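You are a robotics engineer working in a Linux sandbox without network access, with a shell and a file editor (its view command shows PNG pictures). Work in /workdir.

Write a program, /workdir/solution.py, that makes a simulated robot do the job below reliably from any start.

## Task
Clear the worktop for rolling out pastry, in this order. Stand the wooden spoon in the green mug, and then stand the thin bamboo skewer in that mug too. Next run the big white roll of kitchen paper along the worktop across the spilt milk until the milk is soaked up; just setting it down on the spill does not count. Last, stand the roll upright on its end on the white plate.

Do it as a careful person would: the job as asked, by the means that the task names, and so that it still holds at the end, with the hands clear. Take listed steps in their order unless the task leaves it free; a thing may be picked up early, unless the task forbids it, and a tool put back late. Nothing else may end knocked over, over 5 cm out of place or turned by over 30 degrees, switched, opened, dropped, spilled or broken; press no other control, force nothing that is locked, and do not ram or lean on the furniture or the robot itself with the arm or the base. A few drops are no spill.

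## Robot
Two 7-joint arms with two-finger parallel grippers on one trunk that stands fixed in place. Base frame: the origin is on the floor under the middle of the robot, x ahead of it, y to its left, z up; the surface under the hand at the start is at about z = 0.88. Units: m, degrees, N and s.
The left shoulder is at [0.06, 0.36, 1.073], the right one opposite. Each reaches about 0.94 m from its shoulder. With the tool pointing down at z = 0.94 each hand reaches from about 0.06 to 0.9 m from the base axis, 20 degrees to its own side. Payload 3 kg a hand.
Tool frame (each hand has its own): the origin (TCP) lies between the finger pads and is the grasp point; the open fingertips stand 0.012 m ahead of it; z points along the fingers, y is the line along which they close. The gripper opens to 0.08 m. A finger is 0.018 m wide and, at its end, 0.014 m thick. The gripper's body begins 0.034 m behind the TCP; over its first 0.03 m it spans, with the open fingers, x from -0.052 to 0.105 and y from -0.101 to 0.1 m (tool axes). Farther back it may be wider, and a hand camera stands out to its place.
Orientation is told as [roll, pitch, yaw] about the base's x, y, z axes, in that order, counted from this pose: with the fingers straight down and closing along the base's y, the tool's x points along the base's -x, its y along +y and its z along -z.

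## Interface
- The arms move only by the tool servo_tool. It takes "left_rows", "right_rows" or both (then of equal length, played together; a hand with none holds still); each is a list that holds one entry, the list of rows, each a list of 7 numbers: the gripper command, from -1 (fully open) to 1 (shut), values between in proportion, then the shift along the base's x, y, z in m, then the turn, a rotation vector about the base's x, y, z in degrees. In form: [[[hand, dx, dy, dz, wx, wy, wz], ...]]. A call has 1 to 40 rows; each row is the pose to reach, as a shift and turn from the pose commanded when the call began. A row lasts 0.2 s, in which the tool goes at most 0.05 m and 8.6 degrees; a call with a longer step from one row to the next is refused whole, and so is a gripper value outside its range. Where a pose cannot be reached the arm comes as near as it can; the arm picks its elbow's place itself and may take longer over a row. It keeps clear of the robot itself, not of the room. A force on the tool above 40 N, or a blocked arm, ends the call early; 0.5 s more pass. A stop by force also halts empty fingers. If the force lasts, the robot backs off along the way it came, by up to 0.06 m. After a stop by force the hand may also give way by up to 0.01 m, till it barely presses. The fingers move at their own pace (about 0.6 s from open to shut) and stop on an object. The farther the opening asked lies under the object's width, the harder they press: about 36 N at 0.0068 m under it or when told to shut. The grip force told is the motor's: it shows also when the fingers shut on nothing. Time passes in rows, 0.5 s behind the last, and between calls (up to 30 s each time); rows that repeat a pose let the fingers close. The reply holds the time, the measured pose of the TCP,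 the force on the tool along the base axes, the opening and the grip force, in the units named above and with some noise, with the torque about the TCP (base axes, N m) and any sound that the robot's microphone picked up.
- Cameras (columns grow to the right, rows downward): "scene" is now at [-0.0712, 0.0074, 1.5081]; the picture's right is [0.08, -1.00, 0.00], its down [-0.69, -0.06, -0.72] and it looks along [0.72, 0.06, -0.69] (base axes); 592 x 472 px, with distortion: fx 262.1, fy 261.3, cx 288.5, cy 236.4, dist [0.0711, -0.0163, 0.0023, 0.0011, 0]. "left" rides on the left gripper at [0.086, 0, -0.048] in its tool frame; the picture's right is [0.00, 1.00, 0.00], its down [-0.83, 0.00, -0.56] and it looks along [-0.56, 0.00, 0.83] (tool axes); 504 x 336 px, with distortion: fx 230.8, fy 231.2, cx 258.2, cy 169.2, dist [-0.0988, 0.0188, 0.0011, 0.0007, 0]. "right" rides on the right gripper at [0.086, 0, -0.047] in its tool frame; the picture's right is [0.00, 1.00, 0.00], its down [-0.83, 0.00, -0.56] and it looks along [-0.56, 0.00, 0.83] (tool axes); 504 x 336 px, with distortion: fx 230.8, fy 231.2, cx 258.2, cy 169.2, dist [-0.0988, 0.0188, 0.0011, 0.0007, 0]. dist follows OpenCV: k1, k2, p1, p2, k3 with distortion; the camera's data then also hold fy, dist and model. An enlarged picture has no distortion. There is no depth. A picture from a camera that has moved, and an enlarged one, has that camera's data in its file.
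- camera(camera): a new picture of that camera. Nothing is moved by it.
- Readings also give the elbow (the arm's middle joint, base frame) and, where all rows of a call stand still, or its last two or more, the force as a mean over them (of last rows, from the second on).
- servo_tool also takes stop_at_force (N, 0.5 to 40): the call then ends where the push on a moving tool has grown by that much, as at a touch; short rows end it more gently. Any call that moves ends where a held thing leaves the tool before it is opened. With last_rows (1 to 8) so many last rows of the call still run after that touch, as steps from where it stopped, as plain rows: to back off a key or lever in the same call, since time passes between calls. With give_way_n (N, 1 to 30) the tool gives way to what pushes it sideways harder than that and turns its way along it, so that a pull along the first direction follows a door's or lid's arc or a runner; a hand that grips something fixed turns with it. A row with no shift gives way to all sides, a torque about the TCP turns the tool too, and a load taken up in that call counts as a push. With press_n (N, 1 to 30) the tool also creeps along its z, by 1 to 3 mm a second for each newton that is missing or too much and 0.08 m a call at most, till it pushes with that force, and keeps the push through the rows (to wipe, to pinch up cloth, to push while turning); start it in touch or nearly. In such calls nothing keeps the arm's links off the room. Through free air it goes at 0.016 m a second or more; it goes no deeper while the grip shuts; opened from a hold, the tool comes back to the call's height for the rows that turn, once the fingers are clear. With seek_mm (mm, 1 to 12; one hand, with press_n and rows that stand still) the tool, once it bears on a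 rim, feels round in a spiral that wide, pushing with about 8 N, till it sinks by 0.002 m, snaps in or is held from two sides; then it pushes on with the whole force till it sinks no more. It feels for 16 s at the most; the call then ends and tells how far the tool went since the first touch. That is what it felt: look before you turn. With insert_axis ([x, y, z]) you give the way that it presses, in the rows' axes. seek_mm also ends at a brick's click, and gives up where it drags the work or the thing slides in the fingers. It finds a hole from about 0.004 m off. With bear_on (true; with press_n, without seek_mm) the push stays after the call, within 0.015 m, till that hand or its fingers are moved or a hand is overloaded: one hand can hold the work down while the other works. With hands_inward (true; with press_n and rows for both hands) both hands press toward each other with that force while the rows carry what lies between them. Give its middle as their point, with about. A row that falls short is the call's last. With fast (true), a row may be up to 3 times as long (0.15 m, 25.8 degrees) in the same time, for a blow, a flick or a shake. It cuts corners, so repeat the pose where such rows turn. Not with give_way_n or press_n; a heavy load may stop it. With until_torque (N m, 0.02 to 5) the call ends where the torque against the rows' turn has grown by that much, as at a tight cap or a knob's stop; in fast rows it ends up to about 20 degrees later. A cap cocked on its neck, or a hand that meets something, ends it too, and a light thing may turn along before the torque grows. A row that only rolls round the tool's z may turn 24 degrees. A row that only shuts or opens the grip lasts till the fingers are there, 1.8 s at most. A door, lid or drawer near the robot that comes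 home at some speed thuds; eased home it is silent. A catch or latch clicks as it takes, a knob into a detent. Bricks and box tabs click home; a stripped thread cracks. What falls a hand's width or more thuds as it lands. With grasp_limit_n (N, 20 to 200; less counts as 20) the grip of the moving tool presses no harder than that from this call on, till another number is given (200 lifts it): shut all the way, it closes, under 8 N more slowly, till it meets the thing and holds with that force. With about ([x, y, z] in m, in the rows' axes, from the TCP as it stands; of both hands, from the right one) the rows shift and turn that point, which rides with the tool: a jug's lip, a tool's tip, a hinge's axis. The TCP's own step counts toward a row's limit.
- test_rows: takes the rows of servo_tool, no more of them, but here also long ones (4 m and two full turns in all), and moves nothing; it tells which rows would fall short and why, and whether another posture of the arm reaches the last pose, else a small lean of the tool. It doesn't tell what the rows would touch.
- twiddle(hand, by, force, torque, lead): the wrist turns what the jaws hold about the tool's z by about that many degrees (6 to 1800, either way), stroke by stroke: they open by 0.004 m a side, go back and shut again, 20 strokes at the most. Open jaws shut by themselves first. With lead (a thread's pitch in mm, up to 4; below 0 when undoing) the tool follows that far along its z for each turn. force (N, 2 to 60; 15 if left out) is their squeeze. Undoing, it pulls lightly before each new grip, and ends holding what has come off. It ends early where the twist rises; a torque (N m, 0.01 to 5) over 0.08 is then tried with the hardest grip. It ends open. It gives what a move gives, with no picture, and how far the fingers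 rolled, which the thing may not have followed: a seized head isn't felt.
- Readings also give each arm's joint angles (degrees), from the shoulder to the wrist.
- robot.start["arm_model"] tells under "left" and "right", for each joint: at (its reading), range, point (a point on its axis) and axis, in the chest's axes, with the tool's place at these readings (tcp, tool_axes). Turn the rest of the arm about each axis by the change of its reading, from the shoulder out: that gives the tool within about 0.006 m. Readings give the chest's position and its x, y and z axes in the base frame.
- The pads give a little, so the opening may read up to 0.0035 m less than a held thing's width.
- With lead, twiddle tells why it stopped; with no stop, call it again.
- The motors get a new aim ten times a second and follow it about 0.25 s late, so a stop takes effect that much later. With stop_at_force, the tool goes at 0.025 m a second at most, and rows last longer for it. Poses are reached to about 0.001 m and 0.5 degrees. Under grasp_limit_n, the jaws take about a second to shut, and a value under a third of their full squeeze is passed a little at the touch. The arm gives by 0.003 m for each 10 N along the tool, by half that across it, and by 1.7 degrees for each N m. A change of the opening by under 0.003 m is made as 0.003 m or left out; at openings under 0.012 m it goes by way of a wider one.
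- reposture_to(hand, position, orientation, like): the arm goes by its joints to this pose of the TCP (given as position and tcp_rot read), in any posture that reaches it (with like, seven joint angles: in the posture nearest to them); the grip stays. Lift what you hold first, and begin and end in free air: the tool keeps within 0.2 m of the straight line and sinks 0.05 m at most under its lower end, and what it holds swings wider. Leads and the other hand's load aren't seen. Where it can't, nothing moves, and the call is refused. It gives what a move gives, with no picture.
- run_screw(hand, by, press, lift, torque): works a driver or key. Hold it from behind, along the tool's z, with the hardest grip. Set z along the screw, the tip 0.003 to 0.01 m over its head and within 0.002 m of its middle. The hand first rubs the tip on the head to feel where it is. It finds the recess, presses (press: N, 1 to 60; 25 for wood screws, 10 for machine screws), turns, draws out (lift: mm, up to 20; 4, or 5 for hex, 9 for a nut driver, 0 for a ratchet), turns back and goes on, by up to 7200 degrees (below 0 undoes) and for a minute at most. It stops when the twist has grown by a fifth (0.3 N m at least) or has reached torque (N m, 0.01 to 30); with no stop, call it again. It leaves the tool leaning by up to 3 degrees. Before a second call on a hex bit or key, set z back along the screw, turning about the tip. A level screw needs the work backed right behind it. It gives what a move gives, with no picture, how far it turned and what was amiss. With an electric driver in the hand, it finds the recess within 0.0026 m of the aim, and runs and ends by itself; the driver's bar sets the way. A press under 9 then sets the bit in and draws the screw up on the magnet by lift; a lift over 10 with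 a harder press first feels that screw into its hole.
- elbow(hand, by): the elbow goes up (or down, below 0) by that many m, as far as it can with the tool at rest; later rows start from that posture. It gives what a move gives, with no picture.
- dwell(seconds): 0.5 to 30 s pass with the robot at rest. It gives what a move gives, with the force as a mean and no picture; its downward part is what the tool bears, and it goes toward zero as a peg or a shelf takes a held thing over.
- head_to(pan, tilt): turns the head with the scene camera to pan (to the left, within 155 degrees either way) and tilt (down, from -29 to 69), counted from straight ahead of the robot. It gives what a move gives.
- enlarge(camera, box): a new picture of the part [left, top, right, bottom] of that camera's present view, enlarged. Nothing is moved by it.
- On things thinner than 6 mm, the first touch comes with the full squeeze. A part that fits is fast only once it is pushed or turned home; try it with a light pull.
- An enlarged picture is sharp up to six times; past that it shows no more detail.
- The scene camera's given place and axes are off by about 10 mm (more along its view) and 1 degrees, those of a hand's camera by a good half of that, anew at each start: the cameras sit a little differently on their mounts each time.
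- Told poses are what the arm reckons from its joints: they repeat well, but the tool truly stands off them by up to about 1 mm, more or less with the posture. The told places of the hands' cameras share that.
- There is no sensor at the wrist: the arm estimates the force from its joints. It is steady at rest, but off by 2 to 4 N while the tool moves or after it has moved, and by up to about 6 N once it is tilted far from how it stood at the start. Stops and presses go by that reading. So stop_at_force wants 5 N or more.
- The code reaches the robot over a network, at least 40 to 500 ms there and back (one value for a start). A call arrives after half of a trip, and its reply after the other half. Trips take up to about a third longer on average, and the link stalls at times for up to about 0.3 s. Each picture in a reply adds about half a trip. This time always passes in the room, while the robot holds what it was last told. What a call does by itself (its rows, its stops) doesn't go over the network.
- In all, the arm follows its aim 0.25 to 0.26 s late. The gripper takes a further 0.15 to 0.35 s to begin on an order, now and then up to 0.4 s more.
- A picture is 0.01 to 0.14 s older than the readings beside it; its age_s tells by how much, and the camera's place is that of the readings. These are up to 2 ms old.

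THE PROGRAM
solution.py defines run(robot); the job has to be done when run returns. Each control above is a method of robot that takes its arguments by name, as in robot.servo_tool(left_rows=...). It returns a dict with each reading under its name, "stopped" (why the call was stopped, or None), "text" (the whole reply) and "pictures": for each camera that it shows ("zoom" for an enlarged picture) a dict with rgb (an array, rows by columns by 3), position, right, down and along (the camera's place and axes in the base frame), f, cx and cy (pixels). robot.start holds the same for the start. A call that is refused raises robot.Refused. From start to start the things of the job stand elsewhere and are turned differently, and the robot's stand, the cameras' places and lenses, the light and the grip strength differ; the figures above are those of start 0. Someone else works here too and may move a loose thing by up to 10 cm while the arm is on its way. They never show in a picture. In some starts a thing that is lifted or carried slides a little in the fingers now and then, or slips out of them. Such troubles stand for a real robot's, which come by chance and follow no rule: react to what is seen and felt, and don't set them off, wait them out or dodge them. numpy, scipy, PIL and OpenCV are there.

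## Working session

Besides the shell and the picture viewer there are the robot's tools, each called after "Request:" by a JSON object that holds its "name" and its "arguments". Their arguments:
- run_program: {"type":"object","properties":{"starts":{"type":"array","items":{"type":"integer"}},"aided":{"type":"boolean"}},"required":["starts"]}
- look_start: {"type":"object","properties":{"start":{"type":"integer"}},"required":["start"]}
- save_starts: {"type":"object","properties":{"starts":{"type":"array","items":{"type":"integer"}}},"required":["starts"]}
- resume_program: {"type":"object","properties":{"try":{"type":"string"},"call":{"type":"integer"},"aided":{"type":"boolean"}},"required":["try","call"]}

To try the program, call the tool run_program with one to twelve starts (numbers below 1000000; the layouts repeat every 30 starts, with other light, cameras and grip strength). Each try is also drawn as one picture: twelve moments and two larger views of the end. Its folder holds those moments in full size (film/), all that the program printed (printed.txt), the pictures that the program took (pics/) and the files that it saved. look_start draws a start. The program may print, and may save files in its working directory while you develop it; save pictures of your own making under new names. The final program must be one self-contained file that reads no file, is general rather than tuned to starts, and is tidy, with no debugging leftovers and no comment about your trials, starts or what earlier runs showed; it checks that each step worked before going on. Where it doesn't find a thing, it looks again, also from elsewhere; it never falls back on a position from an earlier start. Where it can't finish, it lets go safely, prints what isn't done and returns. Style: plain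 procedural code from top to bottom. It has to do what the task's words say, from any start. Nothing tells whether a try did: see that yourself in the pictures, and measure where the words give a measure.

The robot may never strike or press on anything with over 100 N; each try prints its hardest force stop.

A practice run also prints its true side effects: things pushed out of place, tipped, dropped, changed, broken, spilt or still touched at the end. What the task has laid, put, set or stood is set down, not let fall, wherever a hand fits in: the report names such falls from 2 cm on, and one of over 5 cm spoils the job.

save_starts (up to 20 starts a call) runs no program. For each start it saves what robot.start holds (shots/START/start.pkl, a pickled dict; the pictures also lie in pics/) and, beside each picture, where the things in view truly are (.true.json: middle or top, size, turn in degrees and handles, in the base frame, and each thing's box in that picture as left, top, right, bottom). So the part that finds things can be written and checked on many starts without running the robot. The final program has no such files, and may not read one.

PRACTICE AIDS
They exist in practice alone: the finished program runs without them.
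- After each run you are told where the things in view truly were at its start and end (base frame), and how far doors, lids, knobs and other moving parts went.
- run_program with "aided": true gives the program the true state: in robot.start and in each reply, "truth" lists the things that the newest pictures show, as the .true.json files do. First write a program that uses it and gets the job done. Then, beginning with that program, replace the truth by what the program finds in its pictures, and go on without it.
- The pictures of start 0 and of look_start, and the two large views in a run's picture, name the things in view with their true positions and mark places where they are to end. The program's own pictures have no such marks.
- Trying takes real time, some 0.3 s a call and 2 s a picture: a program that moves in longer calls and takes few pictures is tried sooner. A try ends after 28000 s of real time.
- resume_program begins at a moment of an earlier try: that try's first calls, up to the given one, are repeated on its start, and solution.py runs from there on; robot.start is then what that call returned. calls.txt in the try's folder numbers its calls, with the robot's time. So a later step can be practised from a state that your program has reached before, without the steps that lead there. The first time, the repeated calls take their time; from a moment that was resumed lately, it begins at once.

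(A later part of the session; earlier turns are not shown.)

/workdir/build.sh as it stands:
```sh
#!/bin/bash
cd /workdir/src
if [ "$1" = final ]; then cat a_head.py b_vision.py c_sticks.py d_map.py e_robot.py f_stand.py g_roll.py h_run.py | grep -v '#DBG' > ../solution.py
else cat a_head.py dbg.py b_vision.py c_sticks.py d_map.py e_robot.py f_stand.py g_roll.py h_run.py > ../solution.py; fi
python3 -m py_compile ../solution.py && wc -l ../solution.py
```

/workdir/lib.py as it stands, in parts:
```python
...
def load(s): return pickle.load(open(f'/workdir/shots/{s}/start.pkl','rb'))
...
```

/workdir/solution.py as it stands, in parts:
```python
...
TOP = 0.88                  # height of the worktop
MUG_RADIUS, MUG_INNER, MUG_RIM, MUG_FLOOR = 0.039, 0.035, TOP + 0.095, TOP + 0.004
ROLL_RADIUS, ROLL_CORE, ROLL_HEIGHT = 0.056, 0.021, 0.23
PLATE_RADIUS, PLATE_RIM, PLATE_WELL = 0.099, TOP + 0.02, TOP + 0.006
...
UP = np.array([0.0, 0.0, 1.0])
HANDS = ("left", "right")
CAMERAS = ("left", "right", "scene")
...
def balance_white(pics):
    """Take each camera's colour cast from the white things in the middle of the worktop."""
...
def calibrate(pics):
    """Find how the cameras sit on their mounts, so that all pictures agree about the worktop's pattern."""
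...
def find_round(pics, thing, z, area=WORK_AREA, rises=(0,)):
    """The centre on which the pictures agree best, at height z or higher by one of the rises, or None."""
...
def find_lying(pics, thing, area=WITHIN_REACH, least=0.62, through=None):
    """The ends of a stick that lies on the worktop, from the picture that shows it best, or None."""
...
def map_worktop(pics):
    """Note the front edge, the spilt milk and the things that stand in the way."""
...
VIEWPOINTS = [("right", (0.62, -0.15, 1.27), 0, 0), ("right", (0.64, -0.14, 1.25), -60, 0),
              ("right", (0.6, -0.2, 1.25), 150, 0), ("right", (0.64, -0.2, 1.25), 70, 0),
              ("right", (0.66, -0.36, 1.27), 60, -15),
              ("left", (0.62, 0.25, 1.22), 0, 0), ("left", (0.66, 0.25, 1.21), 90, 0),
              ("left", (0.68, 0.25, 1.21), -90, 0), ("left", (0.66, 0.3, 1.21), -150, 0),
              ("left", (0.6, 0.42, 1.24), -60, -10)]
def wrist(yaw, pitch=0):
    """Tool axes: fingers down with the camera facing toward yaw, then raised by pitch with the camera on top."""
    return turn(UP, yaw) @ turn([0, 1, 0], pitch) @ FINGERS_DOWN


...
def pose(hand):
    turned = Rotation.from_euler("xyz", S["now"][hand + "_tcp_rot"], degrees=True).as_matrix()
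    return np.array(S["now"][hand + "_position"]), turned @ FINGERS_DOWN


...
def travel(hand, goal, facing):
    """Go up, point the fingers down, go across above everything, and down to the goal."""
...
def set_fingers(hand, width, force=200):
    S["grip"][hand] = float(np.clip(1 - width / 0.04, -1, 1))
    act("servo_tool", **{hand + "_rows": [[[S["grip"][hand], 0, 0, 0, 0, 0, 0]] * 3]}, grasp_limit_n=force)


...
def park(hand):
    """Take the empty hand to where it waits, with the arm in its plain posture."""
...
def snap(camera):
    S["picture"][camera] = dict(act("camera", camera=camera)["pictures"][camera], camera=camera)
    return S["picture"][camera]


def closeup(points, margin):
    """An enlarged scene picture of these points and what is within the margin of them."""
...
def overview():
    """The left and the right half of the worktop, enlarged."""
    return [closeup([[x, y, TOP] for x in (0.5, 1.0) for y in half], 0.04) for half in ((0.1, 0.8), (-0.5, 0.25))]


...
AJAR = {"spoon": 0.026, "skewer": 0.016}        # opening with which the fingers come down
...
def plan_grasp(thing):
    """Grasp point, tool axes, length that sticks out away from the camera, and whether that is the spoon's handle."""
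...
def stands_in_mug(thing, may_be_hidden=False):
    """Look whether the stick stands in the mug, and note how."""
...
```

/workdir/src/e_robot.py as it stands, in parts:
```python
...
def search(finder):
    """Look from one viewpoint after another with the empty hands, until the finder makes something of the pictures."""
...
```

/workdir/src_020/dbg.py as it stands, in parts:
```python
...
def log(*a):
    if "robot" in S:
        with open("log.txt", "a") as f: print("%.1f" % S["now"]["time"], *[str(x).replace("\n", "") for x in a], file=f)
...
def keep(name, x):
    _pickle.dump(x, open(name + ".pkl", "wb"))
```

```bash
cd /workdir && ls runs | tail -30; ls runs/028_start168; sed -n 60,130p runs/028_start168/calls.txt | cut -c1-260
```

```text
023_start145
023_start146
023_start155
024_start147
024_start148
024_start149
024_start150
024_start151
024_start152
024_start153
024_start154
024_start156
024_start157
024_start158
024_start159
025_start150
026_start150
027_start150
028_start160
028_start161
028_start162
028_start163
028_start164
028_start165
028_start166
028_start167
028_start168
028_start170
028_start172
028_start173
calls.txt
film
film.png
pics
printed.txt
solution.py
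60 134.4 s servo_tool
61 139.8 s servo_tool
62 141.7 s servo_tool
63 142.1 s camera
64 142.6 s enlarge
65 144.1 s servo_tool
66 148.3 s servo_tool
67 148.8 s camera
68 151.1 s servo_tool
69 153.7 s servo_tool
70 156.2 s servo_tool
71 158.0 s servo_tool
72 161.0 s servo_tool
73 165.7 s servo_tool
74 166.1 s enlarge
75 166.7 s camera
76 167.2 s enlarge
77 171.5 s servo_tool
78 173.6 s servo_tool
79 176.3 s servo_tool
80 181.6 s servo_tool
81 186.2 s servo_tool
82 186.6 s enlarge
83 187.1 s camera
84 187.6 s camera
85 188.2 s camera
86 188.7 s enlarge
87 189.2 s enlarge
88 189.7 s enlarge
89 190.2 s camera
90 190.8 s camera
91 193.7 s servo_tool
92 194.1 s camera
93 199.0 s servo_tool
94 199.4 s camera
95 204.4 s servo_tool
96 206.4 s servo_tool
97 211.9 s servo_tool
98 213.8 s servo_tool
99 214.2 s camera
100 214.7 s enlarge
101 218.1 s servo_tool
102 218.5 s camera
103 219.0 s enlarge
104 222.5 s servo_tool
105 222.9 s camera
106 223.4 s enlarge
107 226.8 s servo_tool
108 227.3 s camera
109 227.8 s enlarge
110 231.3 s servo_tool
111 231.6 s camera
112 232.1 s enlarge
113 235.6 s servo_tool
114 235.9 s camera
115 236.4 s enlarge
116 238.2 s servo_tool
117 240.0 s servo_tool
118 246.2 s servo_tool
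119 248.7 s servo_tool
120 249.0 s enlarge
121 249.5 s camera
122 250.0 s camera
123 250.7 s camera
124 251.1 s enlarge
125 251.8 s enlarge
126 252.3 s enlarge
127 252.8 s camera
128 253.4 s camera
129 256.3 s servo_tool
130 256.8 s camera
```

```bash
cd /workdir && ls dev; python3 -c "
import pickle,numpy as np
L=pickle.load(open('dev/layouts.pkl','rb'))
np.set_printoptions(precision=3,suppress=True,linewidth=200)
print(type(L), len(L))
it=L.items() if isinstance(L,dict) else enumerate(L)
for k,S in it:
    print(k, 'edge %.3f'%S['edge'],'mug',S['mug'][:2],'roll',S['roll'][:2],'plate',S['plate'][:2],'spoon',S['spoon'].mean(0)[:2],'sk',S['skewer'].mean(0)[:2])
"; cat dev/rearrange.py; cat lg sm
```

```text
cal.pkl
cal0.py
col.py
ends.py
held.pkl
layouts.pkl
mkheld.py
muglooks.pkl
rearrange.py
rolldrop.py
t1.py
t10.py
t11.py
t12.py
t13.py
t14.py
t15.py
t16.py
t17.py
t18.py
t19.py
t2.py
t20.py
t21.py
t3.py
t4.py
t5.py
t6.py
t7.py
t8.py
t9.py
vt.py
zoomat.py
<class 'dict'> 30
12 edge 0.504 mug [0.777 0.193] roll [ 0.608 -0.048] plate [ 0.578 -0.245] spoon [0.649 0.478] sk [0.536 0.374]
13 edge 0.552 mug [0.836 0.106] roll [ 0.612 -0.089] plate [ 0.691 -0.299] spoon [0.713 0.44 ] sk [0.629 0.345]
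14 edge 0.552 mug [0.831 0.073] roll [ 0.688 -0.065] plate [ 0.69  -0.299] spoon [0.75  0.419] sk [0.657 0.449]
15 edge 0.504 mug [0.789 0.181] roll [ 0.626 -0.048] plate [ 0.64  -0.251] spoon [0.68  0.531] sk [0.595 0.552]
16 edge 0.604 mug [0.867 0.092] roll [ 0.69 -0.13] plate [ 0.746 -0.338] spoon [0.782 0.331] sk [0.643 0.321]
17 edge 0.552 mug [0.852 0.092] roll [ 0.711 -0.127] plate [ 0.69  -0.351] spoon [0.719 0.573] sk [0.667 0.213]
18 edge 0.552 mug [0.888 0.007] roll [ 0.605 -0.112] plate [ 0.69  -0.351] spoon [0.694 0.311] sk [0.598 0.408]
19 edge 0.552 mug [0.801 0.097] roll [ 0.677 -0.125] plate [ 0.69 -0.3 ] spoon [0.751 0.416] sk [0.648 0.466]
20 edge 0.552 mug [0.84 0.17] roll [ 0.731 -0.085] plate [ 0.626 -0.279] spoon [0.699 0.305] sk [0.591 0.375]
21 edge 0.504 mug [0.771 0.187] roll [ 0.667 -0.017] plate [ 0.636 -0.227] spoon [0.646 0.398] sk [0.573 0.377]
22 edge 0.504 mug [ 0.797 -0.032] roll [ 0.614 -0.118] plate [ 0.604 -0.315] spoon [0.686 0.457] sk [0.625 0.235]
23 edge 0.500 mug [0.761 0.131] roll [ 0.665 -0.062] plate [ 0.639 -0.301] spoon [0.596 0.617] sk [0.622 0.263]
24 edge 0.552 mug [0.804 0.063] roll [ 0.648 -0.166] plate [ 0.689 -0.349] spoon [0.606 0.322] sk [0.696 0.296]
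25 edge 0.552 mug [0.803 0.08 ] roll [ 0.703 -0.127] plate [ 0.696 -0.341] spoon [0.72 0.32] sk [0.628 0.338]
26 edge 0.504 mug [0.795 0.101] roll [ 0.622 -0.123] plate [ 0.639 -0.299] spoon [0.668 0.328] sk [0.563 0.328]
27 edge 0.552 mug [0.819 0.133] roll [ 0.704 -0.079] plate [ 0.66  -0.275] spoon [0.735 0.449] sk [0.66  0.435]
28 edge 0.552 mug [0.8   0.114] roll [ 0.652 -0.216] plate [ 0.885 -0.394] spoon [0.737 0.48 ] sk [0.644 0.381]
29 edge 0.504 mug [0.783 0.104] roll [ 0.575 -0.074] plate [ 0.636 -0.277] spoon [0.56  0.415] sk [0.581 0.2  ]
0 edge 0.552 mug [0.854 0.083] roll [ 0.632 -0.076] plate [ 0.691 -0.3  ] spoon [0.74  0.463] sk [0.605 0.515]
1 edge 0.504 mug [0.805 0.132] roll [ 0.578 -0.075] plate [ 0.641 -0.299] spoon [0.603 0.545] sk [0.572 0.327]
2 edge 0.504 mug [0.754 0.161] roll [ 0.575 -0.029] plate [ 0.644 -0.221] spoon [0.689 0.405] sk [0.545 0.35 ]
3 edge 0.552 mug [0.831 0.092] roll [ 0.604 -0.1  ] plate [ 0.689 -0.3  ] spoon [0.695 0.35 ] sk [0.598 0.324]
4 edge 0.552 mug [ 0.832 -0.058] roll [ 0.617 -0.136] plate [ 0.689 -0.35 ] spoon [0.591 0.407] sk [0.688 0.248]
5 edge 0.552 mug [0.867 0.03 ] roll [ 0.664 -0.072] plate [ 0.664 -0.293] spoon [0.695 0.371] sk [0.6   0.509]
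6 edge 0.552 mug [0.813 0.09 ] roll [ 0.644 -0.062] plate [ 0.691 -0.301] spoon [0.63 0.57] sk [0.56  0.277]
7 edge 0.552 mug [0.965 0.38 ] roll [ 0.679 -0.105] plate [ 0.691 -0.3  ] spoon [0.694 0.414] sk [0.587 0.251]
8 edge 0.552 mug [0.839 0.103] roll [ 0.714 -0.09 ] plate [ 0.691 -0.302] spoon [0.7   0.518] sk [0.624 0.261]
9 edge 0.552 mug [0.84  0.169] roll [ 0.737 -0.082] plate [ 0.69 -0.3 ] spoon [0.728 0.384] sk [0.674 0.501]
10 edge 0.552 mug [0.84 0.12] roll [ 0.71  -0.125] plate [ 0.69 -0.35] spoon [0.673 0.356] sk [0.664 0.154]
11 edge 0.504 mug [0.798 0.029] roll [ 0.691 -0.134] plate [ 0.595 -0.323] spoon [0.662 0.368] sk [0.661 0.194]


_job = run
def run(robot):
    S.clear()
    S.update(robot=robot, now=robot.start, standing={}, grip={hand: -1.0 for hand in HANDS},
             mount={camera: np.zeros(6) for camera in CAMERAS},
             tint={camera: np.ones(3, np.float32) for camera in CAMERAS},
             picture={camera: dict(robot.start["pictures"][camera], camera=camera) for camera in CAMERAS})
    survey()
    ref = np.round((MAP[S["milk"]].mean(0) - [0.68, 0.08, TOP]) / 0.05) * 0.05
    # mug to the free place nearest a wish
    wishes = [(0.64, 0.28), (0.76, 0.30), (0.70, 0.40), (0.95, 0.30), (0.62, 0.36), (0.78, 0.24)]
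    k = int(abs(S["roll"][0]) * 1000) % 6
    room = cv2.distanceTransform((~(S["clutter"] | S["milk"])).astype(np.uint8), cv2.DIST_L2, 5) * MAP_STEP
    room = np.minimum(room, np.minimum(off_segment(MAP, *S["spoon"]) - 0.02, off_segment(MAP, *S["skewer"])))
    room = np.minimum(room, MAP[..., 0] - S["edge"])
    ok = (room > 0.06) & (on_map(room, MAP + 0.06 * S["handle"]) > 0.025) & (MAP[..., 1] > 0.2 + ref[1]) & (MAP[..., 1] < 0.45 + ref[1]) & (MAP[..., 0] < 0.8 + ref[0])
    if ok.any():
        goal = MAP[ok][apart(MAP[ok], np.array(wishes[k]) + ref[:2]).argmin()]
        side = unit(at(SHOULDER["left"] - S["mug"], 0))
        if side @ S["handle"] > 0.8:
            side = turn(UP, 50) @ side
        facing = wrist(wrap(2 * azimuth(side) + 180) / 2)
        set_fingers("left", 0.03)
        grip = S["mug"] + 0.037 * side
        travel("left", grip + 0.04 * UP, facing)
        move("left", (grip - 0.02 * UP, facing), step=0.005, stop_at_force=8)
        set_fingers("left", 0)
        there = at(goal + 0.037 * side, grip[2] - 0.02)
        move("left", (grip + 0.03 * UP, facing), (there + 0.05 * UP, facing), (there + 0.015 * UP, facing), step=0.01)
        touch_down("left", there[2], 0.002)
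        set_fingers("left", 0.03)
        shift("left", 0.06 * UP, step=0.01)
        park("left")
        print("mug to", goal)
    goal = np.array([0.865, -0.37 + 0.02 * (k % 3), TOP]) + ref
    if apart(goal, S["plate"]) > 0.165 and k % 2 == 0 or not ok.any() and apart(goal, S["plate"]) > 0.165:
        side = take_roll("right")
        position, rotation = pose("right")
        there = drawn_in("right", at(goal + WALL * side, position[2]), rotation)
        move("right", (position + 0.04 * UP, rotation), (drawn_in("right", there + 0.04 * UP, rotation), rotation), (there + 0.015 * UP, rotation), step=0.01)
        touch_down("right", position[2], 0.002)
        release_roll("right")
        park("right")
        print("roll to", there - WALL * side)
    pictures = {c: snap(c) for c in CAMERAS}
    class Later:
        start = dict(S["now"], pictures=pictures)
        def __getattr__(self, name): return getattr(robot, name)
    log("REARRANGED")
    _job(Later())
#!/bin/bash
# lg RUN START from to [all]
f=runs/$1_start$2/log.txt
awk -v a=${3:-0} -v b=${4:-9999} '$1>=a && $1<=b' $f | sed -e 's/; the commanded pose[^;]*\(heard\|$\)/ \1/' -e 's/the force on the tool changed by as much as was asked/FORCE/' -e 's/hand out of reach, approached as far as the arm can/OOR/' -e 's/, /,/g' -e 's/  */ /g' -e 's/array//g' | if [ -z "$5" ]; then grep -E -v '^[0-9.]+ [lr] \[.*\] ?$' ; else cat; fi | cut -c1-210
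#!/bin/bash
# summary of events per start
for d in runs/$1_start*; do s=${d##*start}; echo "== $s: $(./lg $1 $s | grep -E 'left the|attempt.*False|OOR|REFUSED|passed its|None|standing skewer|milk left|locate.* [0-9]{2,}\.[0-9]$|blocked' | sed -E -e 's/ [lr] \[.*(held thing left the tool|OOR|passed its limit|blocked).*/ \1/' -e 's/standing skewer/sk/' -e 's/\[[^]]*\] ([0-9.]+)$/\1/' -e 's/milk left cm2 ([0-9]+)[.0-9]*/milk \1/' -e 's/held thing left the tool/DROP/' | cut -c1-60 | head -${2:-14} | tr '\n' '|')"; done
```

View /workdir/runs/028_start168/film.png

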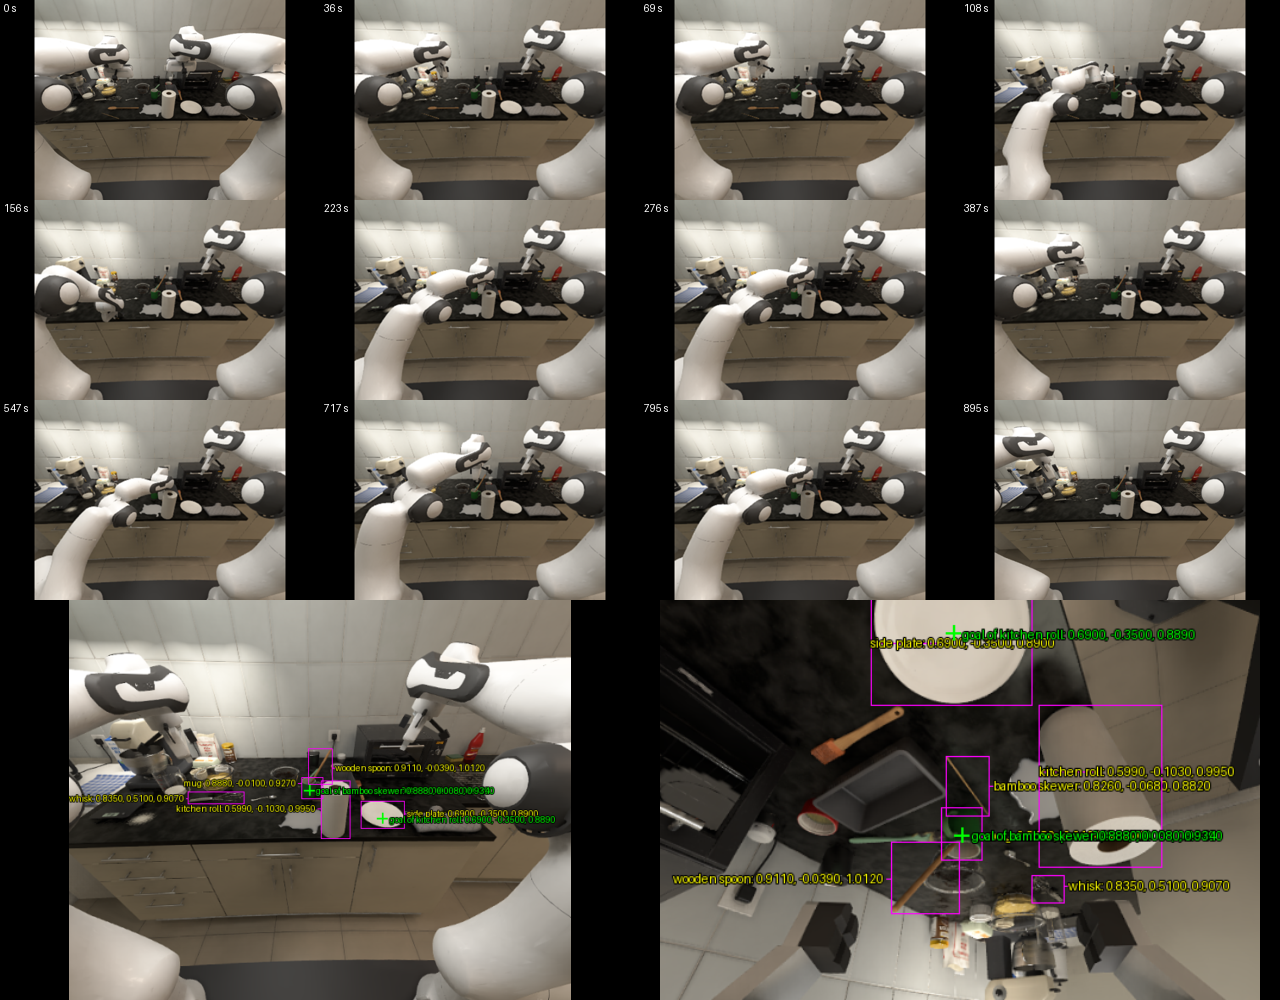

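```bash
cd /workdir && cp -r src src_024 && cat > dev/resume_skewer.py <<'EOF'


def run(robot):
    S.clear()
    S.update(robot=robot, now=robot.start, standing={}, grip={hand: -1.0 for hand in HANDS},
             mount={camera: np.zeros(6) for camera in CAMERAS},
             tint={camera: np.ones(3, np.float32) for camera in CAMERAS}, picture={})
    set_fingers("left", 0.08)
    for c in CAMERAS: snap(c)
    pics = overview() + [S["picture"][hand] for hand in HANDS]
    for hand, place, *angles in VIEWPOINTS:
        travel(hand, place, wrist(*angles))
        pics.append(snap(hand))
    keep("survey", pics)
    balance_white(pics)
    calibrate(pics)
    for thing, z in (("mug", MUG_RIM), ("roll", TOP + ROLL_HEIGHT), ("plate", PLATE_RIM)):
        S[thing] = find_round(pics, thing, z)
    S["skewer"] = find_lying(pics, "skewer")
    S["spoon"] = np.array([S["mug"], S["mug"] + 0.001])
    map_worktop(pics)
    stands_in_mug("spoon")
    keep("state", {k: v for k, v in S.items() if k != "robot"})
    log("state", S["mug"], S["roll"], S["skewer"], S["standing"])
    S["missed"] = []
    log("plan", plan_grasp("skewer"))
    point, facing, length, _ = plan_grasp("skewer")
    set_fingers("left", AJAR["skewer"])
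    travel("left", point + 0.12 * UP, facing)
    snap("scene"); snap("right"); snap("left")
EOF
./build.sh && cat dev/resume_skewer.py >> solution.py
```

```text
1304 ../solution.py
```

Request:
{"name": "resume_program", "arguments": {"try": "028_start168", "call": 81}}

```text
start 168: the program ran to its end; ended at 267 s after 38 calls; force stops 1, the hardest at 40 N; side effects: kitchen roll is still touched; picture: runs/029_start168/film.png
truly, at the start (base frame, m): wooden spoon middle [0.696, 0.312, 0.888], turned 90.0 degrees; mug middle [0.888, -0.01, 0.927], turned -89.0 degrees; bamboo skewer middle [0.598, 0.41, 0.882], turned 66.0 degrees; kitchen roll middle [0.605, -0.112, 0.995], turned 28.0 degrees; side plate middle [0.69, -0.35, 0.89], turned -90.0 degrees; teaspoon middle [0.85, 0.26, 0.887], turned -82.0 degrees
truly, at the end (base frame, m): wooden spoon middle [0.911, -0.039, 1.012], turned 114.0 degrees; mug middle [0.888, -0.01, 0.927], turned -89.0 degrees; bamboo skewer middle [0.826, -0.068, 0.882], turned 86.0 degrees; kitchen roll middle [0.605, -0.112, 0.995], turned 28.0 degrees; side plate middle [0.69, -0.35, 0.89], turned -90.0 degrees; loaf tin middle [0.955, -0.195, 0.915], turned 2.0 degrees; teaspoon middle [0.85, 0.26, 0.887], turned -82.0 degrees; baking cupboard drawer middle [0.786, 0.15, 0.758], slid to 0.0 (shut 0.0, open 0.475); pastry brush middle [0.93, -0.295, 0.886], turned -2.0 degrees; small glass bowl middle [1.0, 0.15, 0.925], turned -90.0 degrees; silicone spatula middle [1.089, -0.003, 0.886], turned 154.0 degrees
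truly, parts that move: baking cupboard drawer slides from 0 (shut) to 475 (open) mm: 0 at the start, 0 to 0 on the way, 0 at the end
```

```bash
cd /workdir && tail -12 runs/029_start168/log.txt | cut -c1-420; ls runs/029_start168/pics | tail -5; cat kin.py | head -60
```

```text
229.4     l [0.6762, 0.2507, 1.2101] [-0.3, -0.1, -54.3] F [-0.5, 1.4, 0.5] op 0.0799 0.0 q [6, 12, 5, 82, -1, 86, -44] 
231.7     l [0.68, 0.2495, 1.2101] [0.3, 0.1, -89.7] F [0.3, 1.3, 0.5] op 0.0799 0.1 q [3, 13, 8, 81, -2, 86, -78] 
235.7     l [0.6596, 0.3001, 1.21] [0.1, 0.2, -150.0] F [-0.6, 0.4, 0.2] op 0.0799 0.1 q [-4, 8, 10, 88, -1, 84, -143] 
240.7     l [0.6006, 0.42, 1.2399] [-0.2, -10.3, -59.9] F [0.0, -0.5, 0.0] op 0.0799 0.0 q [-11, -5, 1, 101, 10, 81, -71] 
240.7 locate mug [0.8876 0.0083 0.975 ] 0.3
240.7 standing spoon [0.8872 0.9998 1.    ]
240.7 stands spoon [[-0.008   0.028   0.884 ] [ 0.0502 -0.1217  1.1362]]
240.7 state [0.8876 0.0083 0.975 ] [ 0.6044 -0.1115  1.11  ] [[ 0.8183 -0.1667  0.882 ] [ 0.8315  0.0319  0.882 ]] {'spoon': array([[-0.008 ,  0.028 ,  0.884 ],       [ 0.0502, -0.1217,  1.1362]])}
240.7 plan (array([ 0.8192, -0.1527,  0.88  ]), array([[-0.2085, -0.978 ,  0.    ],       [-0.978 ,  0.2085,  0.    ],       [ 0.    ,  0.    , -1.    ]]), np.float64(0.185), 0)
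257.4     l [0.6006, 0.42, 1.2399] [-0.2, -10.3, -59.9] F [0.0, -0.6, 0.2] op 0.0156 0.0 q [-11, -5, 1, 101, 10, 81, -71] 
262.8     l [0.6449, -0.0355, 1.2096] [0.0, -0.1, 77.7] F [-0.3, -0.9, -0.4] op 0.0156 0.0 q [27, 35, 14, 48, -8, 98, 115] 
264.8     l [0.6842, -0.0624, 1.0746] [0.2, -0.1, 78.1] F [-0.5, 0.4, 1.1] op 0.0156 0.2 q [27, 43, 12, 54, -8, 83, 116] stopped in row 6 (left hand): the force on the tool passed its limit at 40 N (the readings are from after the stop); the commanded pose is now the measured one
147_scene.png
148_right.json
148_right.png
149_left.json
149_left.png
import numpy as np
from scipy.spatial.transform import Rotation as Rot
R0=np.diag([-1.,1,-1])
def rot(axis,deg):
    a=np.asarray(axis,float); t=np.radians(deg); K=np.array([[0,-a[2],a[1]],[a[2],0,-a[0]],[-a[1],a[0],0]])
    return np.eye(3)+np.sin(t)*K+(1-np.cos(t))*K@K
def fk(m,q,chest=np.array([0,0,1.073])):
    R=np.eye(3); t=chest.copy(); pts=[]; axs=[]
    for p,a,d in zip(np.array(m['point']),np.array(m['axis']),np.asarray(q)-m['at']):
        pts.append(R@p+t); axs.append(R@a)
        Q=rot(a/np.linalg.norm(a),d); t=t+R@(p-Q@p); R=R@Q
    return R@m['tcp']+t, R@np.array(m['tool_axes']).T, np.array(pts), np.array(axs)
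def ik(m,p,R,q0,pref=None,n=60):
    q=np.array(q0,float); lo,hi=np.array(m['range']).T
    for i in range(n):
        P,Q,pts,axs=fk(m,q)
        e=np.r_[p-P,0.3*Rot.from_matrix(R@Q.T).as_rotvec()]
        J=np.vstack([np.cross(axs,P-pts).T,0.3*axs.T])
        Ji=J.T@np.linalg.inv(J@J.T+1e-4*np.eye(6))
        d=Ji@e
        if pref is not None and i<n-15: d+= (np.eye(7)-Ji@J)@np.radians(pref-q)*np.array([1,1,1,1,1,1,1])*0.1
        d*=min(1,0.3/max(1e-9,np.abs(d).max()))
        q=np.clip(q+np.degrees(d),lo+2,hi-2)
    return q,np.linalg.norm(e),pts
```

View /workdir/runs/029_start168/film.png

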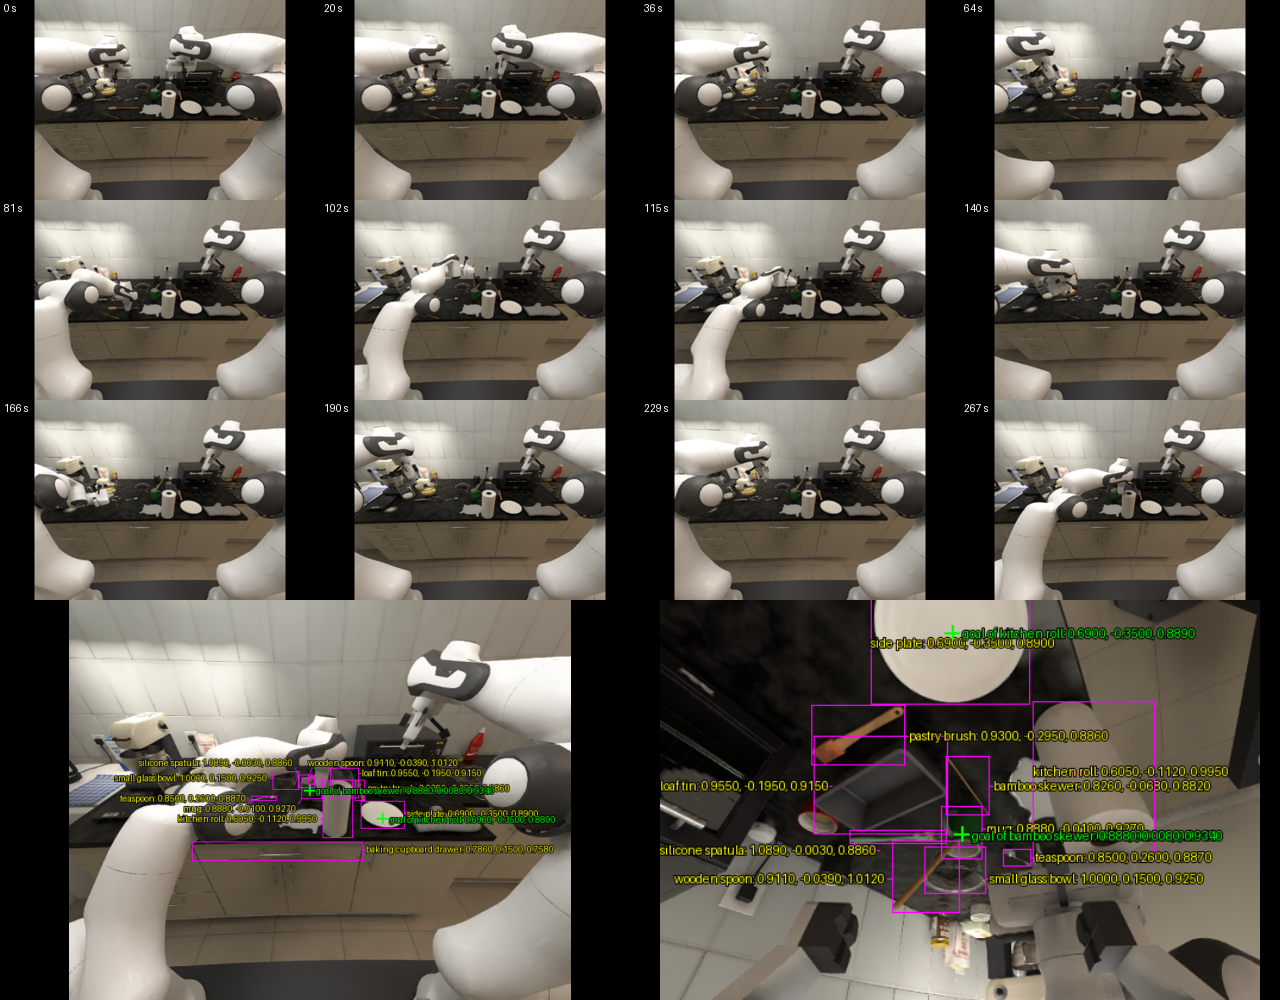

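```bash
cd /workdir && cat > dev/drops.py <<'EOF'
import glob,re,numpy as np
np.set_printoptions(precision=3,suppress=True,linewidth=200)
n=0;rows=[]
for f in sorted(glob.glob('runs/0[012]*_start*/log.txt')):
    L=open(f).read().split('\n'); n+=1
    mug=None;drop=None
    for l in L:
        m=re.search(r'locate mug \[\s*([-\d.]+)\s+([-\d.]+)',l)
        if m: mug=np.array(list(map(float,m.groups())))
        m=re.search(r"'mug': array\(\[\s*([-\d.]+)\s*,\s*([-\d.]+)",l)
        if m: mug=np.array(list(map(float,m.groups())))
        if 'left the tool' in l or 'left the' in l:
            m=re.search(r'^([\d.]+)\s+([lr]) \[([^]]*)\] \[([^]]*)\]',l)
            if m: drop=(m.group(1),m.group(3),m.group(4))
        m=re.search(r'lying (\w+) \[\[(.*)\]\]',l)
        if m and drop:
            e=np.array(list(map(float,re.findall(r'[-\d.]+',m.group(2))))).reshape(2,3)[:,:2]
            pts=np.linspace(e[0],e[1],21)
            dl=np.linalg.norm(pts-[0.06,0.36],axis=1); dr=np.linalg.norm(pts-[0.06,-0.36],axis=1)
            print(f.split('/')[1],m.group(1),'t',drop[0],'at',drop[1],'| mid',e.mean(0),'dl %.2f-%.2f'%(dl.min(),dl.max()),'dr %.2f'%dr.min(),'mug %.2f'%np.linalg.norm(pts-mug,axis=1).min())
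            drop=None
print(n)
EOF
python3 dev/drops.py | cut -c1-170
```

```text
011_start37 skewer t 218.9 at 0.768, 0.3634, 1.1785 | mid [0.889 0.118] dl 0.79-0.94 dr 0.95 mug 0.22
012_start37 spoon t 73.4 at 0.6761, 0.5344, 1.0095 | mid [0.699 0.424] dl 0.64-0.68 dr 0.90 mug 0.27
012_start37 spoon t 97.3 at 0.6992, 0.4939, 0.9245 | mid [0.699 0.424] dl 0.64-0.68 dr 0.90 mug 0.27
012_start37 spoon t 131.5 at 0.7062, 0.4489, 1.0107 | mid [0.727 0.336] dl 0.67-0.70 dr 0.87 mug 0.24
012_start37 spoon t 169.6 at 0.667, 0.319, 1.1947 | mid [0.813 0.219] dl 0.63-0.90 dr 0.92 mug 0.22
012_start62 spoon t 74.8 at 0.6688, 0.521, 1.0102 | mid [0.699 0.443] dl 0.62-0.70 dr 0.90 mug 0.16
012_start62 skewer t 175.7 at 0.6199, 0.3458, 1.1027 | mid [0.625 0.293] dl 0.54-0.61 dr 0.81 mug 0.11
013_start37 skewer t 171.2 at 0.6664, 0.3454, 1.0955 | mid [0.692 0.306] dl 0.59-0.69 dr 0.89 mug 0.27
013_start58 skewer t 139.7 at 0.6663, 0.3466, 1.0817 | mid [0.668 0.349] dl 0.59-0.64 dr 0.88 mug 0.18
015_start86 skewer t 146.2 at 0.5489, 0.4633, 0.9521 | mid [0.611 0.447] dl 0.48-0.64 dr 0.97 mug 0.32
016_start100 spoon t 85.2 at 0.6383, 0.4466, 1.0242 | mid [0.663 0.374] dl 0.56-0.68 dr 0.90 mug 0.16
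016_start100 spoon t 113.8 at 0.6331, 0.4381, 1.0051 | mid [0.664 0.375] dl 0.56-0.68 dr 0.90 mug 0.16
016_start100 skewer t 225.1 at 0.6307, 0.3733, 0.9604 | mid [0.64  0.426] dl 0.57-0.62 dr 0.89 mug 0.30
016_start90 spoon t 89.9 at 0.7496, 0.3918, 0.9148 | mid [0.745 0.461] dl 0.69-0.71 dr 0.97 mug 0.25
016_start91 skewer t 156.4 at 0.5733, 0.29, 0.9525 | mid [0.571 0.325] dl 0.51-0.53 dr 0.77 mug 0.27
016_start93 skewer t 139.5 at 0.6089, 0.2986, 0.9511 | mid [0.59  0.328] dl 0.52-0.56 dr 0.78 mug 0.30
016_start93 skewer t 176.8 at 0.6523, 0.367, 1.0549 | mid [0.663 0.341] dl 0.58-0.64 dr 0.88 mug 0.21
019_start102 skewer t 152.8 at 0.5914, 0.3475, 0.952 | mid [0.556 0.383] dl 0.49-0.52 dr 0.81 mug 0.24
019_start102 skewer t 199.9 at 0.6966, 0.2793, 1.1741 | mid [0.824 0.242] dl 0.72-0.83 dr 0.96 mug 0.07
019_start102 skewer t 260.1 at 0.7942, 0.3003, 0.9183 | mid [0.813 0.237] dl 0.70-0.83 dr 0.96 mug 0.06
019_start102 skewer t 297.7 at 0.779, 0.2913, 0.9181 | mid [0.812 0.235] dl 0.70-0.83 dr 0.96 mug 0.05
019_start102 skewer t 541.6 at 0.7649, 0.2881, 1.0858 | mid [0.81  0.236] dl 0.70-0.83 dr 0.95 mug 0.05
019_start104 spoon t 80.9 at 0.7506, 0.4887, 0.9154 | mid [0.753 0.419] dl 0.69-0.72 dr 0.94 mug 0.21
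019_start104 spoon t 111.8 at 0.7518, 0.4928, 0.9151 | mid [0.755 0.421] dl 0.70-0.72 dr 0.94 mug 0.21
019_start104 skewer t 160.4 at 0.8251, 0.0864, 1.2328 | mid [0.638 0.449] dl 0.58-0.60 dr 0.92 mug 0.33
019_start111 spoon t 80.4 at 0.648, 0.3935, 1.0196 | mid [0.649 0.385] dl 0.58-0.63 dr 0.82 mug 0.15
019_start111 spoon t 155.6 at 0.6146, 0.3533, 1.0244 | mid [0.621 0.409] dl 0.56-0.60 dr 0.83 mug 0.18
019_start113 skewer t 146.8 at 0.5611, 0.4913, 0.9517 | mid [0.602 0.45 ] dl 0.52-0.60 dr 0.94 mug 0.26
020_start114 spoon t 68.5 at 0.5805, 0.3885, 0.998 | mid [0.607 0.321] dl 0.51-0.62 dr 0.81 mug 0.19
020_start114 skewer t 159.0 at 0.6775, 0.3586, 0.9519 | mid [0.685 0.384] dl 0.62-0.65 dr 0.91 mug 0.24
020_start120 skewer t 163.0 at 0.6074, 0.4492, 0.9122 | mid [0.606 0.513] dl 0.55-0.60 dr 0.95 mug 0.41
020_start120 skewer t 203.8 at 0.6383, 0.4113, 0.9518 | mid [0.605 0.513] dl 0.55-0.59 dr 0.95 mug 0.41
020_start124 spoon t 76.9 at 0.6003, 0.3352, 0.9126 | mid [0.592 0.405] dl 0.53-0.56 dr 0.82 mug 0.39
021_start125 spoon t 183.7 at 0.6678, 0.3568, 1.005 | mid [0.669 0.425] dl 0.61-0.65 dr 0.88 mug 0.32
021_start125 spoon t 218.0 at 0.6683, 0.3544, 0.9915 | mid [0.67  0.422] dl 0.61-0.65 dr 0.88 mug 0.31
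021_start125 spoon t 492.2 at 0.6667, 0.3557, 0.9897 | mid [0.67  0.416] dl 0.61-0.65 dr 0.87 mug 0.31
021_start125 spoon t 588.0 at 0.667, 0.3544, 1.0789 | mid [0.667 0.418] dl 0.60-0.65 dr 0.87 mug 0.32
021_start125 spoon t 783.3 at 0.6678, 0.3456, 0.9255 | mid [0.669 0.422] dl 0.61-0.65 dr 0.88 mug 0.31
021_start125 spoon t 915.1 at 0.666, 0.3531, 0.9845 | mid [0.672 0.423] dl 0.61-0.65 dr 0.88 mug 0.31
021_start125 spoon t 950.0 at 0.6685, 0.3517, 1.0231 | mid [0.669 0.418] dl 0.61-0.65 dr 0.87 mug 0.31
021_start127 skewer t 151.5 at 0.6474, 0.3418, 0.9513 | mid [0.63  0.357] dl 0.57-0.59 dr 0.83 mug 0.33
021_start127 skewer t 185.9 at 0.6208, 0.293, 0.9119 | mid [0.629 0.358] dl 0.56-0.59 dr 0.83 mug 0.33
021_start128 skewer t 159.9 at 0.6428, 0.3691, 1.0526 | mid [0.678 0.333] dl 0.59-0.66 dr 0.88 mug 0.19
021_start128 skewer t 198.2 at 0.6855, 0.366, 0.9512 | mid [0.667 0.396] dl 0.60-0.63 dr 0.91 mug 0.25
021_start131 spoon t 75.5 at 0.6754, 0.4418, 1.0193 | mid [0.661 0.378] dl 0.59-0.64 dr 0.83 mug 0.26
021_start131 spoon t 104.3 at 0.6263, 0.5289, 1.0237 | mid [0.622 0.466] dl 0.55-0.63 dr 0.87 mug 0.35
021_start133 skewer t 143.2 at 0.6558, 0.3663, 0.9515 | mid [0.664 0.425] dl 0.59-0.64 dr 0.91 mug 0.29
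022_start14 spoon t 215.2 at 0.7203, 0.5464, 1.024 | mid [0.755 0.46 ] dl 0.70-0.72 dr 0.98 mug 0.17
022_start14 skewer t 321.4 at 0.654, 0.4853, 1.0048 | mid [0.666 0.517] dl 0.62-0.65 dr 1.02 mug 0.16
023_start125 spoon t 78.4 at 0.6969, 0.3017, 1.0195 | mid [0.698 0.358] dl 0.64-0.67 dr 0.86 mug 0.24
023_start137 spoon t 84.6 at 0.6673, 0.3515, 1.0234 | mid [0.663 0.418] dl 0.59-0.66 dr 0.86 mug 0.27
023_start137 spoon t 121.9 at 0.6544, 0.3476, 1.0244 | mid [0.663 0.414] dl 0.59-0.65 dr 0.86 mug 0.27
023_start143 spoon t 78.1 at 0.6575, 0.6074, 1.0249 | mid [0.624 0.626] dl 0.48-0.77 dr 0.99 mug 0.46
023_start143 skewer t 178.9 at 0.6128, 0.4368, 0.9511 | mid [0.621 0.323] dl 0.55-0.59 dr 0.82 mug 0.16
120
```

```bash
cd /workdir && cp final_024.py solution.py && ls runs/029_start168/pics | sed -n '1,200p' | grep png | tail -22 | tr '\n' ' '; cat dev/t16.py | head -30; cat dev/zoomat.py; cat mont.py
```

```text
109_left.png 110_right.png 111_scene.png 112_zoom.png 113_zoom.png 115_right.png 117_right.png 121_right.png 123_right.png 125_right.png 128_left.png 130_left.png 134_left.png 136_left.png 138_left.png 139_zoom.png 141_left.png 142_right.png 143_zoom.png 147_scene.png 148_right.png 149_left.png import sys,glob,pickle,numpy as np
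sys.path.insert(0,'/workdir')
import solution as X
from lib import loadpic
from solution import S
def setup(d):
    pics=pickle.load(open(d+'/survey.pkl','rb'))
    S.clear(); S.update(mount={c:np.zeros(6) for c in X.CAMERAS},tint={c:np.ones(3,np.float32) for c in X.CAMERAS})
    X.balance_white(pics); X.calibrate(pics)
    return pics
def pic(d,n,pics):
    f=glob.glob(f'{d}/pics/{n}*.png')[0]; p=loadpic(f); cam=f.split('_')[-1][:-4]
    p['camera']='scene' if cam=='zoom' else cam
    if cam=='zoom': p['dark']=pics[0]['dark']
    return p
if __name__=='__main__':
    d='/workdir/runs/021_start125'; pics=setup(d)
    mug=X.find_round(pics,'mug',X.MUG_RIM); print(mug)
    for n in ('061','062','065','066','071','072','074','075'):
        p=pic(d,n,pics); area=X.around(mug,0.22); step=.002
        grid=X.level_grid(area,X.MUG_RIM,step); c,seen=X.sample(p,grid)
        rv=X.ring_votes(c,seen,X.MUG_RADIUS,step); g=np.clip(X.blur(X.is_green(c)&seen,15)/.015,0,1)
        b=np.unravel_index((rv*g).argmax(),rv.shape)
        print(n,p['camera'],'votes',round(float(rv[b]),2),round(float(g[b]),2),grid[b],X.fit_circle(p,grid[b],X.MUG_RADIUS,1))
import sys,glob,cv2
sys.path.insert(0,'/workdir')
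from lib import grid
ims=[]
for a in sys.argv[2:]:
    run,s,t=a.split(':'); d=f'/workdir/runs/{run}_start{s}'; t=float(t)
    calls=[l.split() for l in open(d+'/calls.txt')]; calls=[(float(c[1]),c[3]) for c in calls if len(c)>3 and c[0].isdigit()]
    zooms=sorted(glob.glob(d+'/pics/*_zoom.png')); idx=[i for i,c in enumerate(calls) if c[1]=='enlarge']
    i=next(i for i,c in enumerate(calls) if c[0]>=t-0.051 and c[1]=='enlarge')
    im=cv2.imread(zooms[idx.index(i)]); cv2.putText(im,a,(3,14),0,.5,(0,255,255),1); ims.append(im)
cv2.imwrite('/tmp/m.png',grid(ims,int(sys.argv[1])))
import sys,glob,cv2,numpy as np
from lib import grid
d=sys.argv[1]; cols=int(sys.argv[2]); W=int(sys.argv[3]); ims=[]
for n in sys.argv[4:]:
    for f in sorted(glob.glob(f'{d}/pics/{n}*.png') or glob.glob(f'{d}/{n}*.png')):
        im=cv2.imread(f); s=min(W/im.shape[1],W*.8/im.shape[0]); im=cv2.resize(im,None,fx=s,fy=s,interpolation=cv2.INTER_AREA); cv2.putText(im,f.split('/')[-1][:-4],(3,14),0,.5,(0,255,255),1); ims.append(im)
cv2.imwrite('/tmp/m.png',grid(ims,cols))
```

```bash
cd /workdir && python3 mont.py runs/029_start168 3 520 115_right 117_right 130_left 147_scene 148_right 149_left
```

```text
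(no output)
```

View /tmp/m.png

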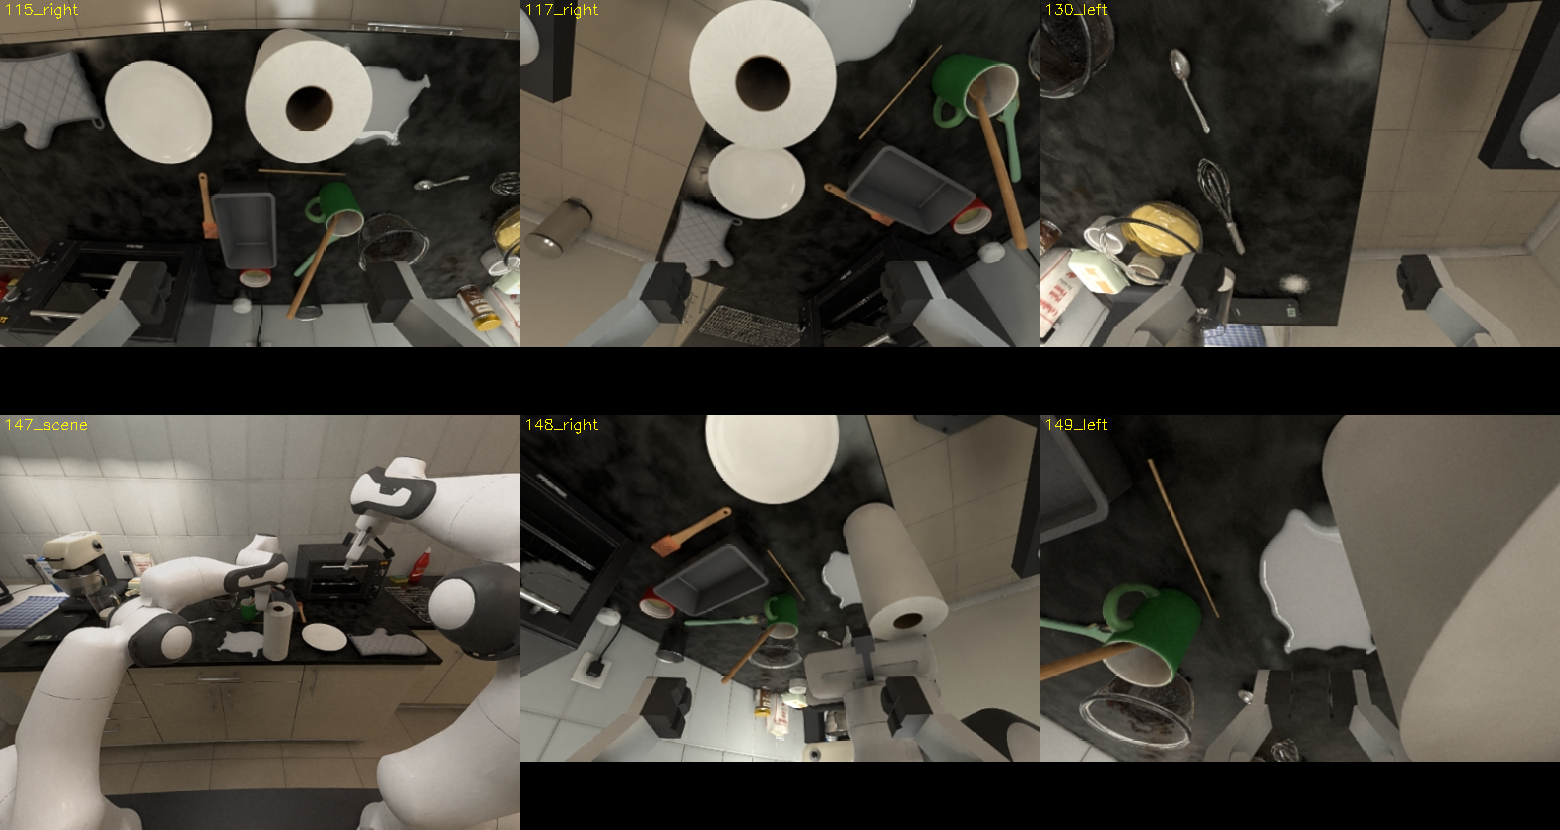

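```bash
cd /workdir && cat > dev/handshape.py <<'EOF'


def run(robot):
    S.clear()
    S.update(robot=robot, now=robot.start, standing={}, grip={hand: -1.0 for hand in HANDS},
             mount={camera: np.zeros(6) for camera in CAMERAS},
             tint={camera: np.ones(3, np.float32) for camera in CAMERAS},
             picture={camera: dict(robot.start["pictures"][camera], camera=camera) for camera in CAMERAS})
    park("right")
    set_fingers("left", 0)
    out = []
    for place, yaw, pitch in (((0.55, 0.1, 1.22), 0, 0), ((0.55, 0.1, 1.22), 90, 0), ((0.55, 0.1, 1.22), -150, 0), ((0.5, 0.1, 1.3), 0, 60)):
        travel("left", place, wrist(yaw, pitch))
        snap("scene")
        out.append((closeup([np.array(place) + 0.1 * UP], 0.22), pose("left"), dict(S["now"], pictures=None)))
    keep("shape", out)
    keep("model", robot.start["arm_model"])
EOF
./build.sh && cat dev/handshape.py >> solution.py
```

```text
1304 ../solution.py
```

Request:
{"name": "run_program", "arguments": {"starts": [0], "aided": true}}

```text
start 0: the program ran to its end; ended at 30 s after 16 calls; force stops 0; side effects: none; picture: runs/030_start0/film.png
truly, at the start (base frame, m): wooden spoon middle [0.739, 0.461, 0.888], turned 98.0 degrees; mug middle [0.835, 0.082, 0.927], turned 179.0 degrees; bamboo skewer middle [0.604, 0.513, 0.882], turned -86.0 degrees; kitchen roll middle [0.632, -0.077, 0.995], turned -128.0 degrees; side plate middle [0.69, -0.3, 0.89], turned -90.0 degrees
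truly, at the end (base frame, m): wooden spoon middle [0.739, 0.461, 0.888], turned 98.0 degrees; mug middle [0.835, 0.082, 0.927], turned 179.0 degrees; bamboo skewer middle [0.604, 0.513, 0.882], turned -86.0 degrees; kitchen roll middle [0.632, -0.077, 0.995], turned -128.0 degrees; side plate middle [0.69, -0.3, 0.89], turned -90.0 degrees; oven glove middle [0.657, -0.569, 0.894], turned -86.0 degrees
```

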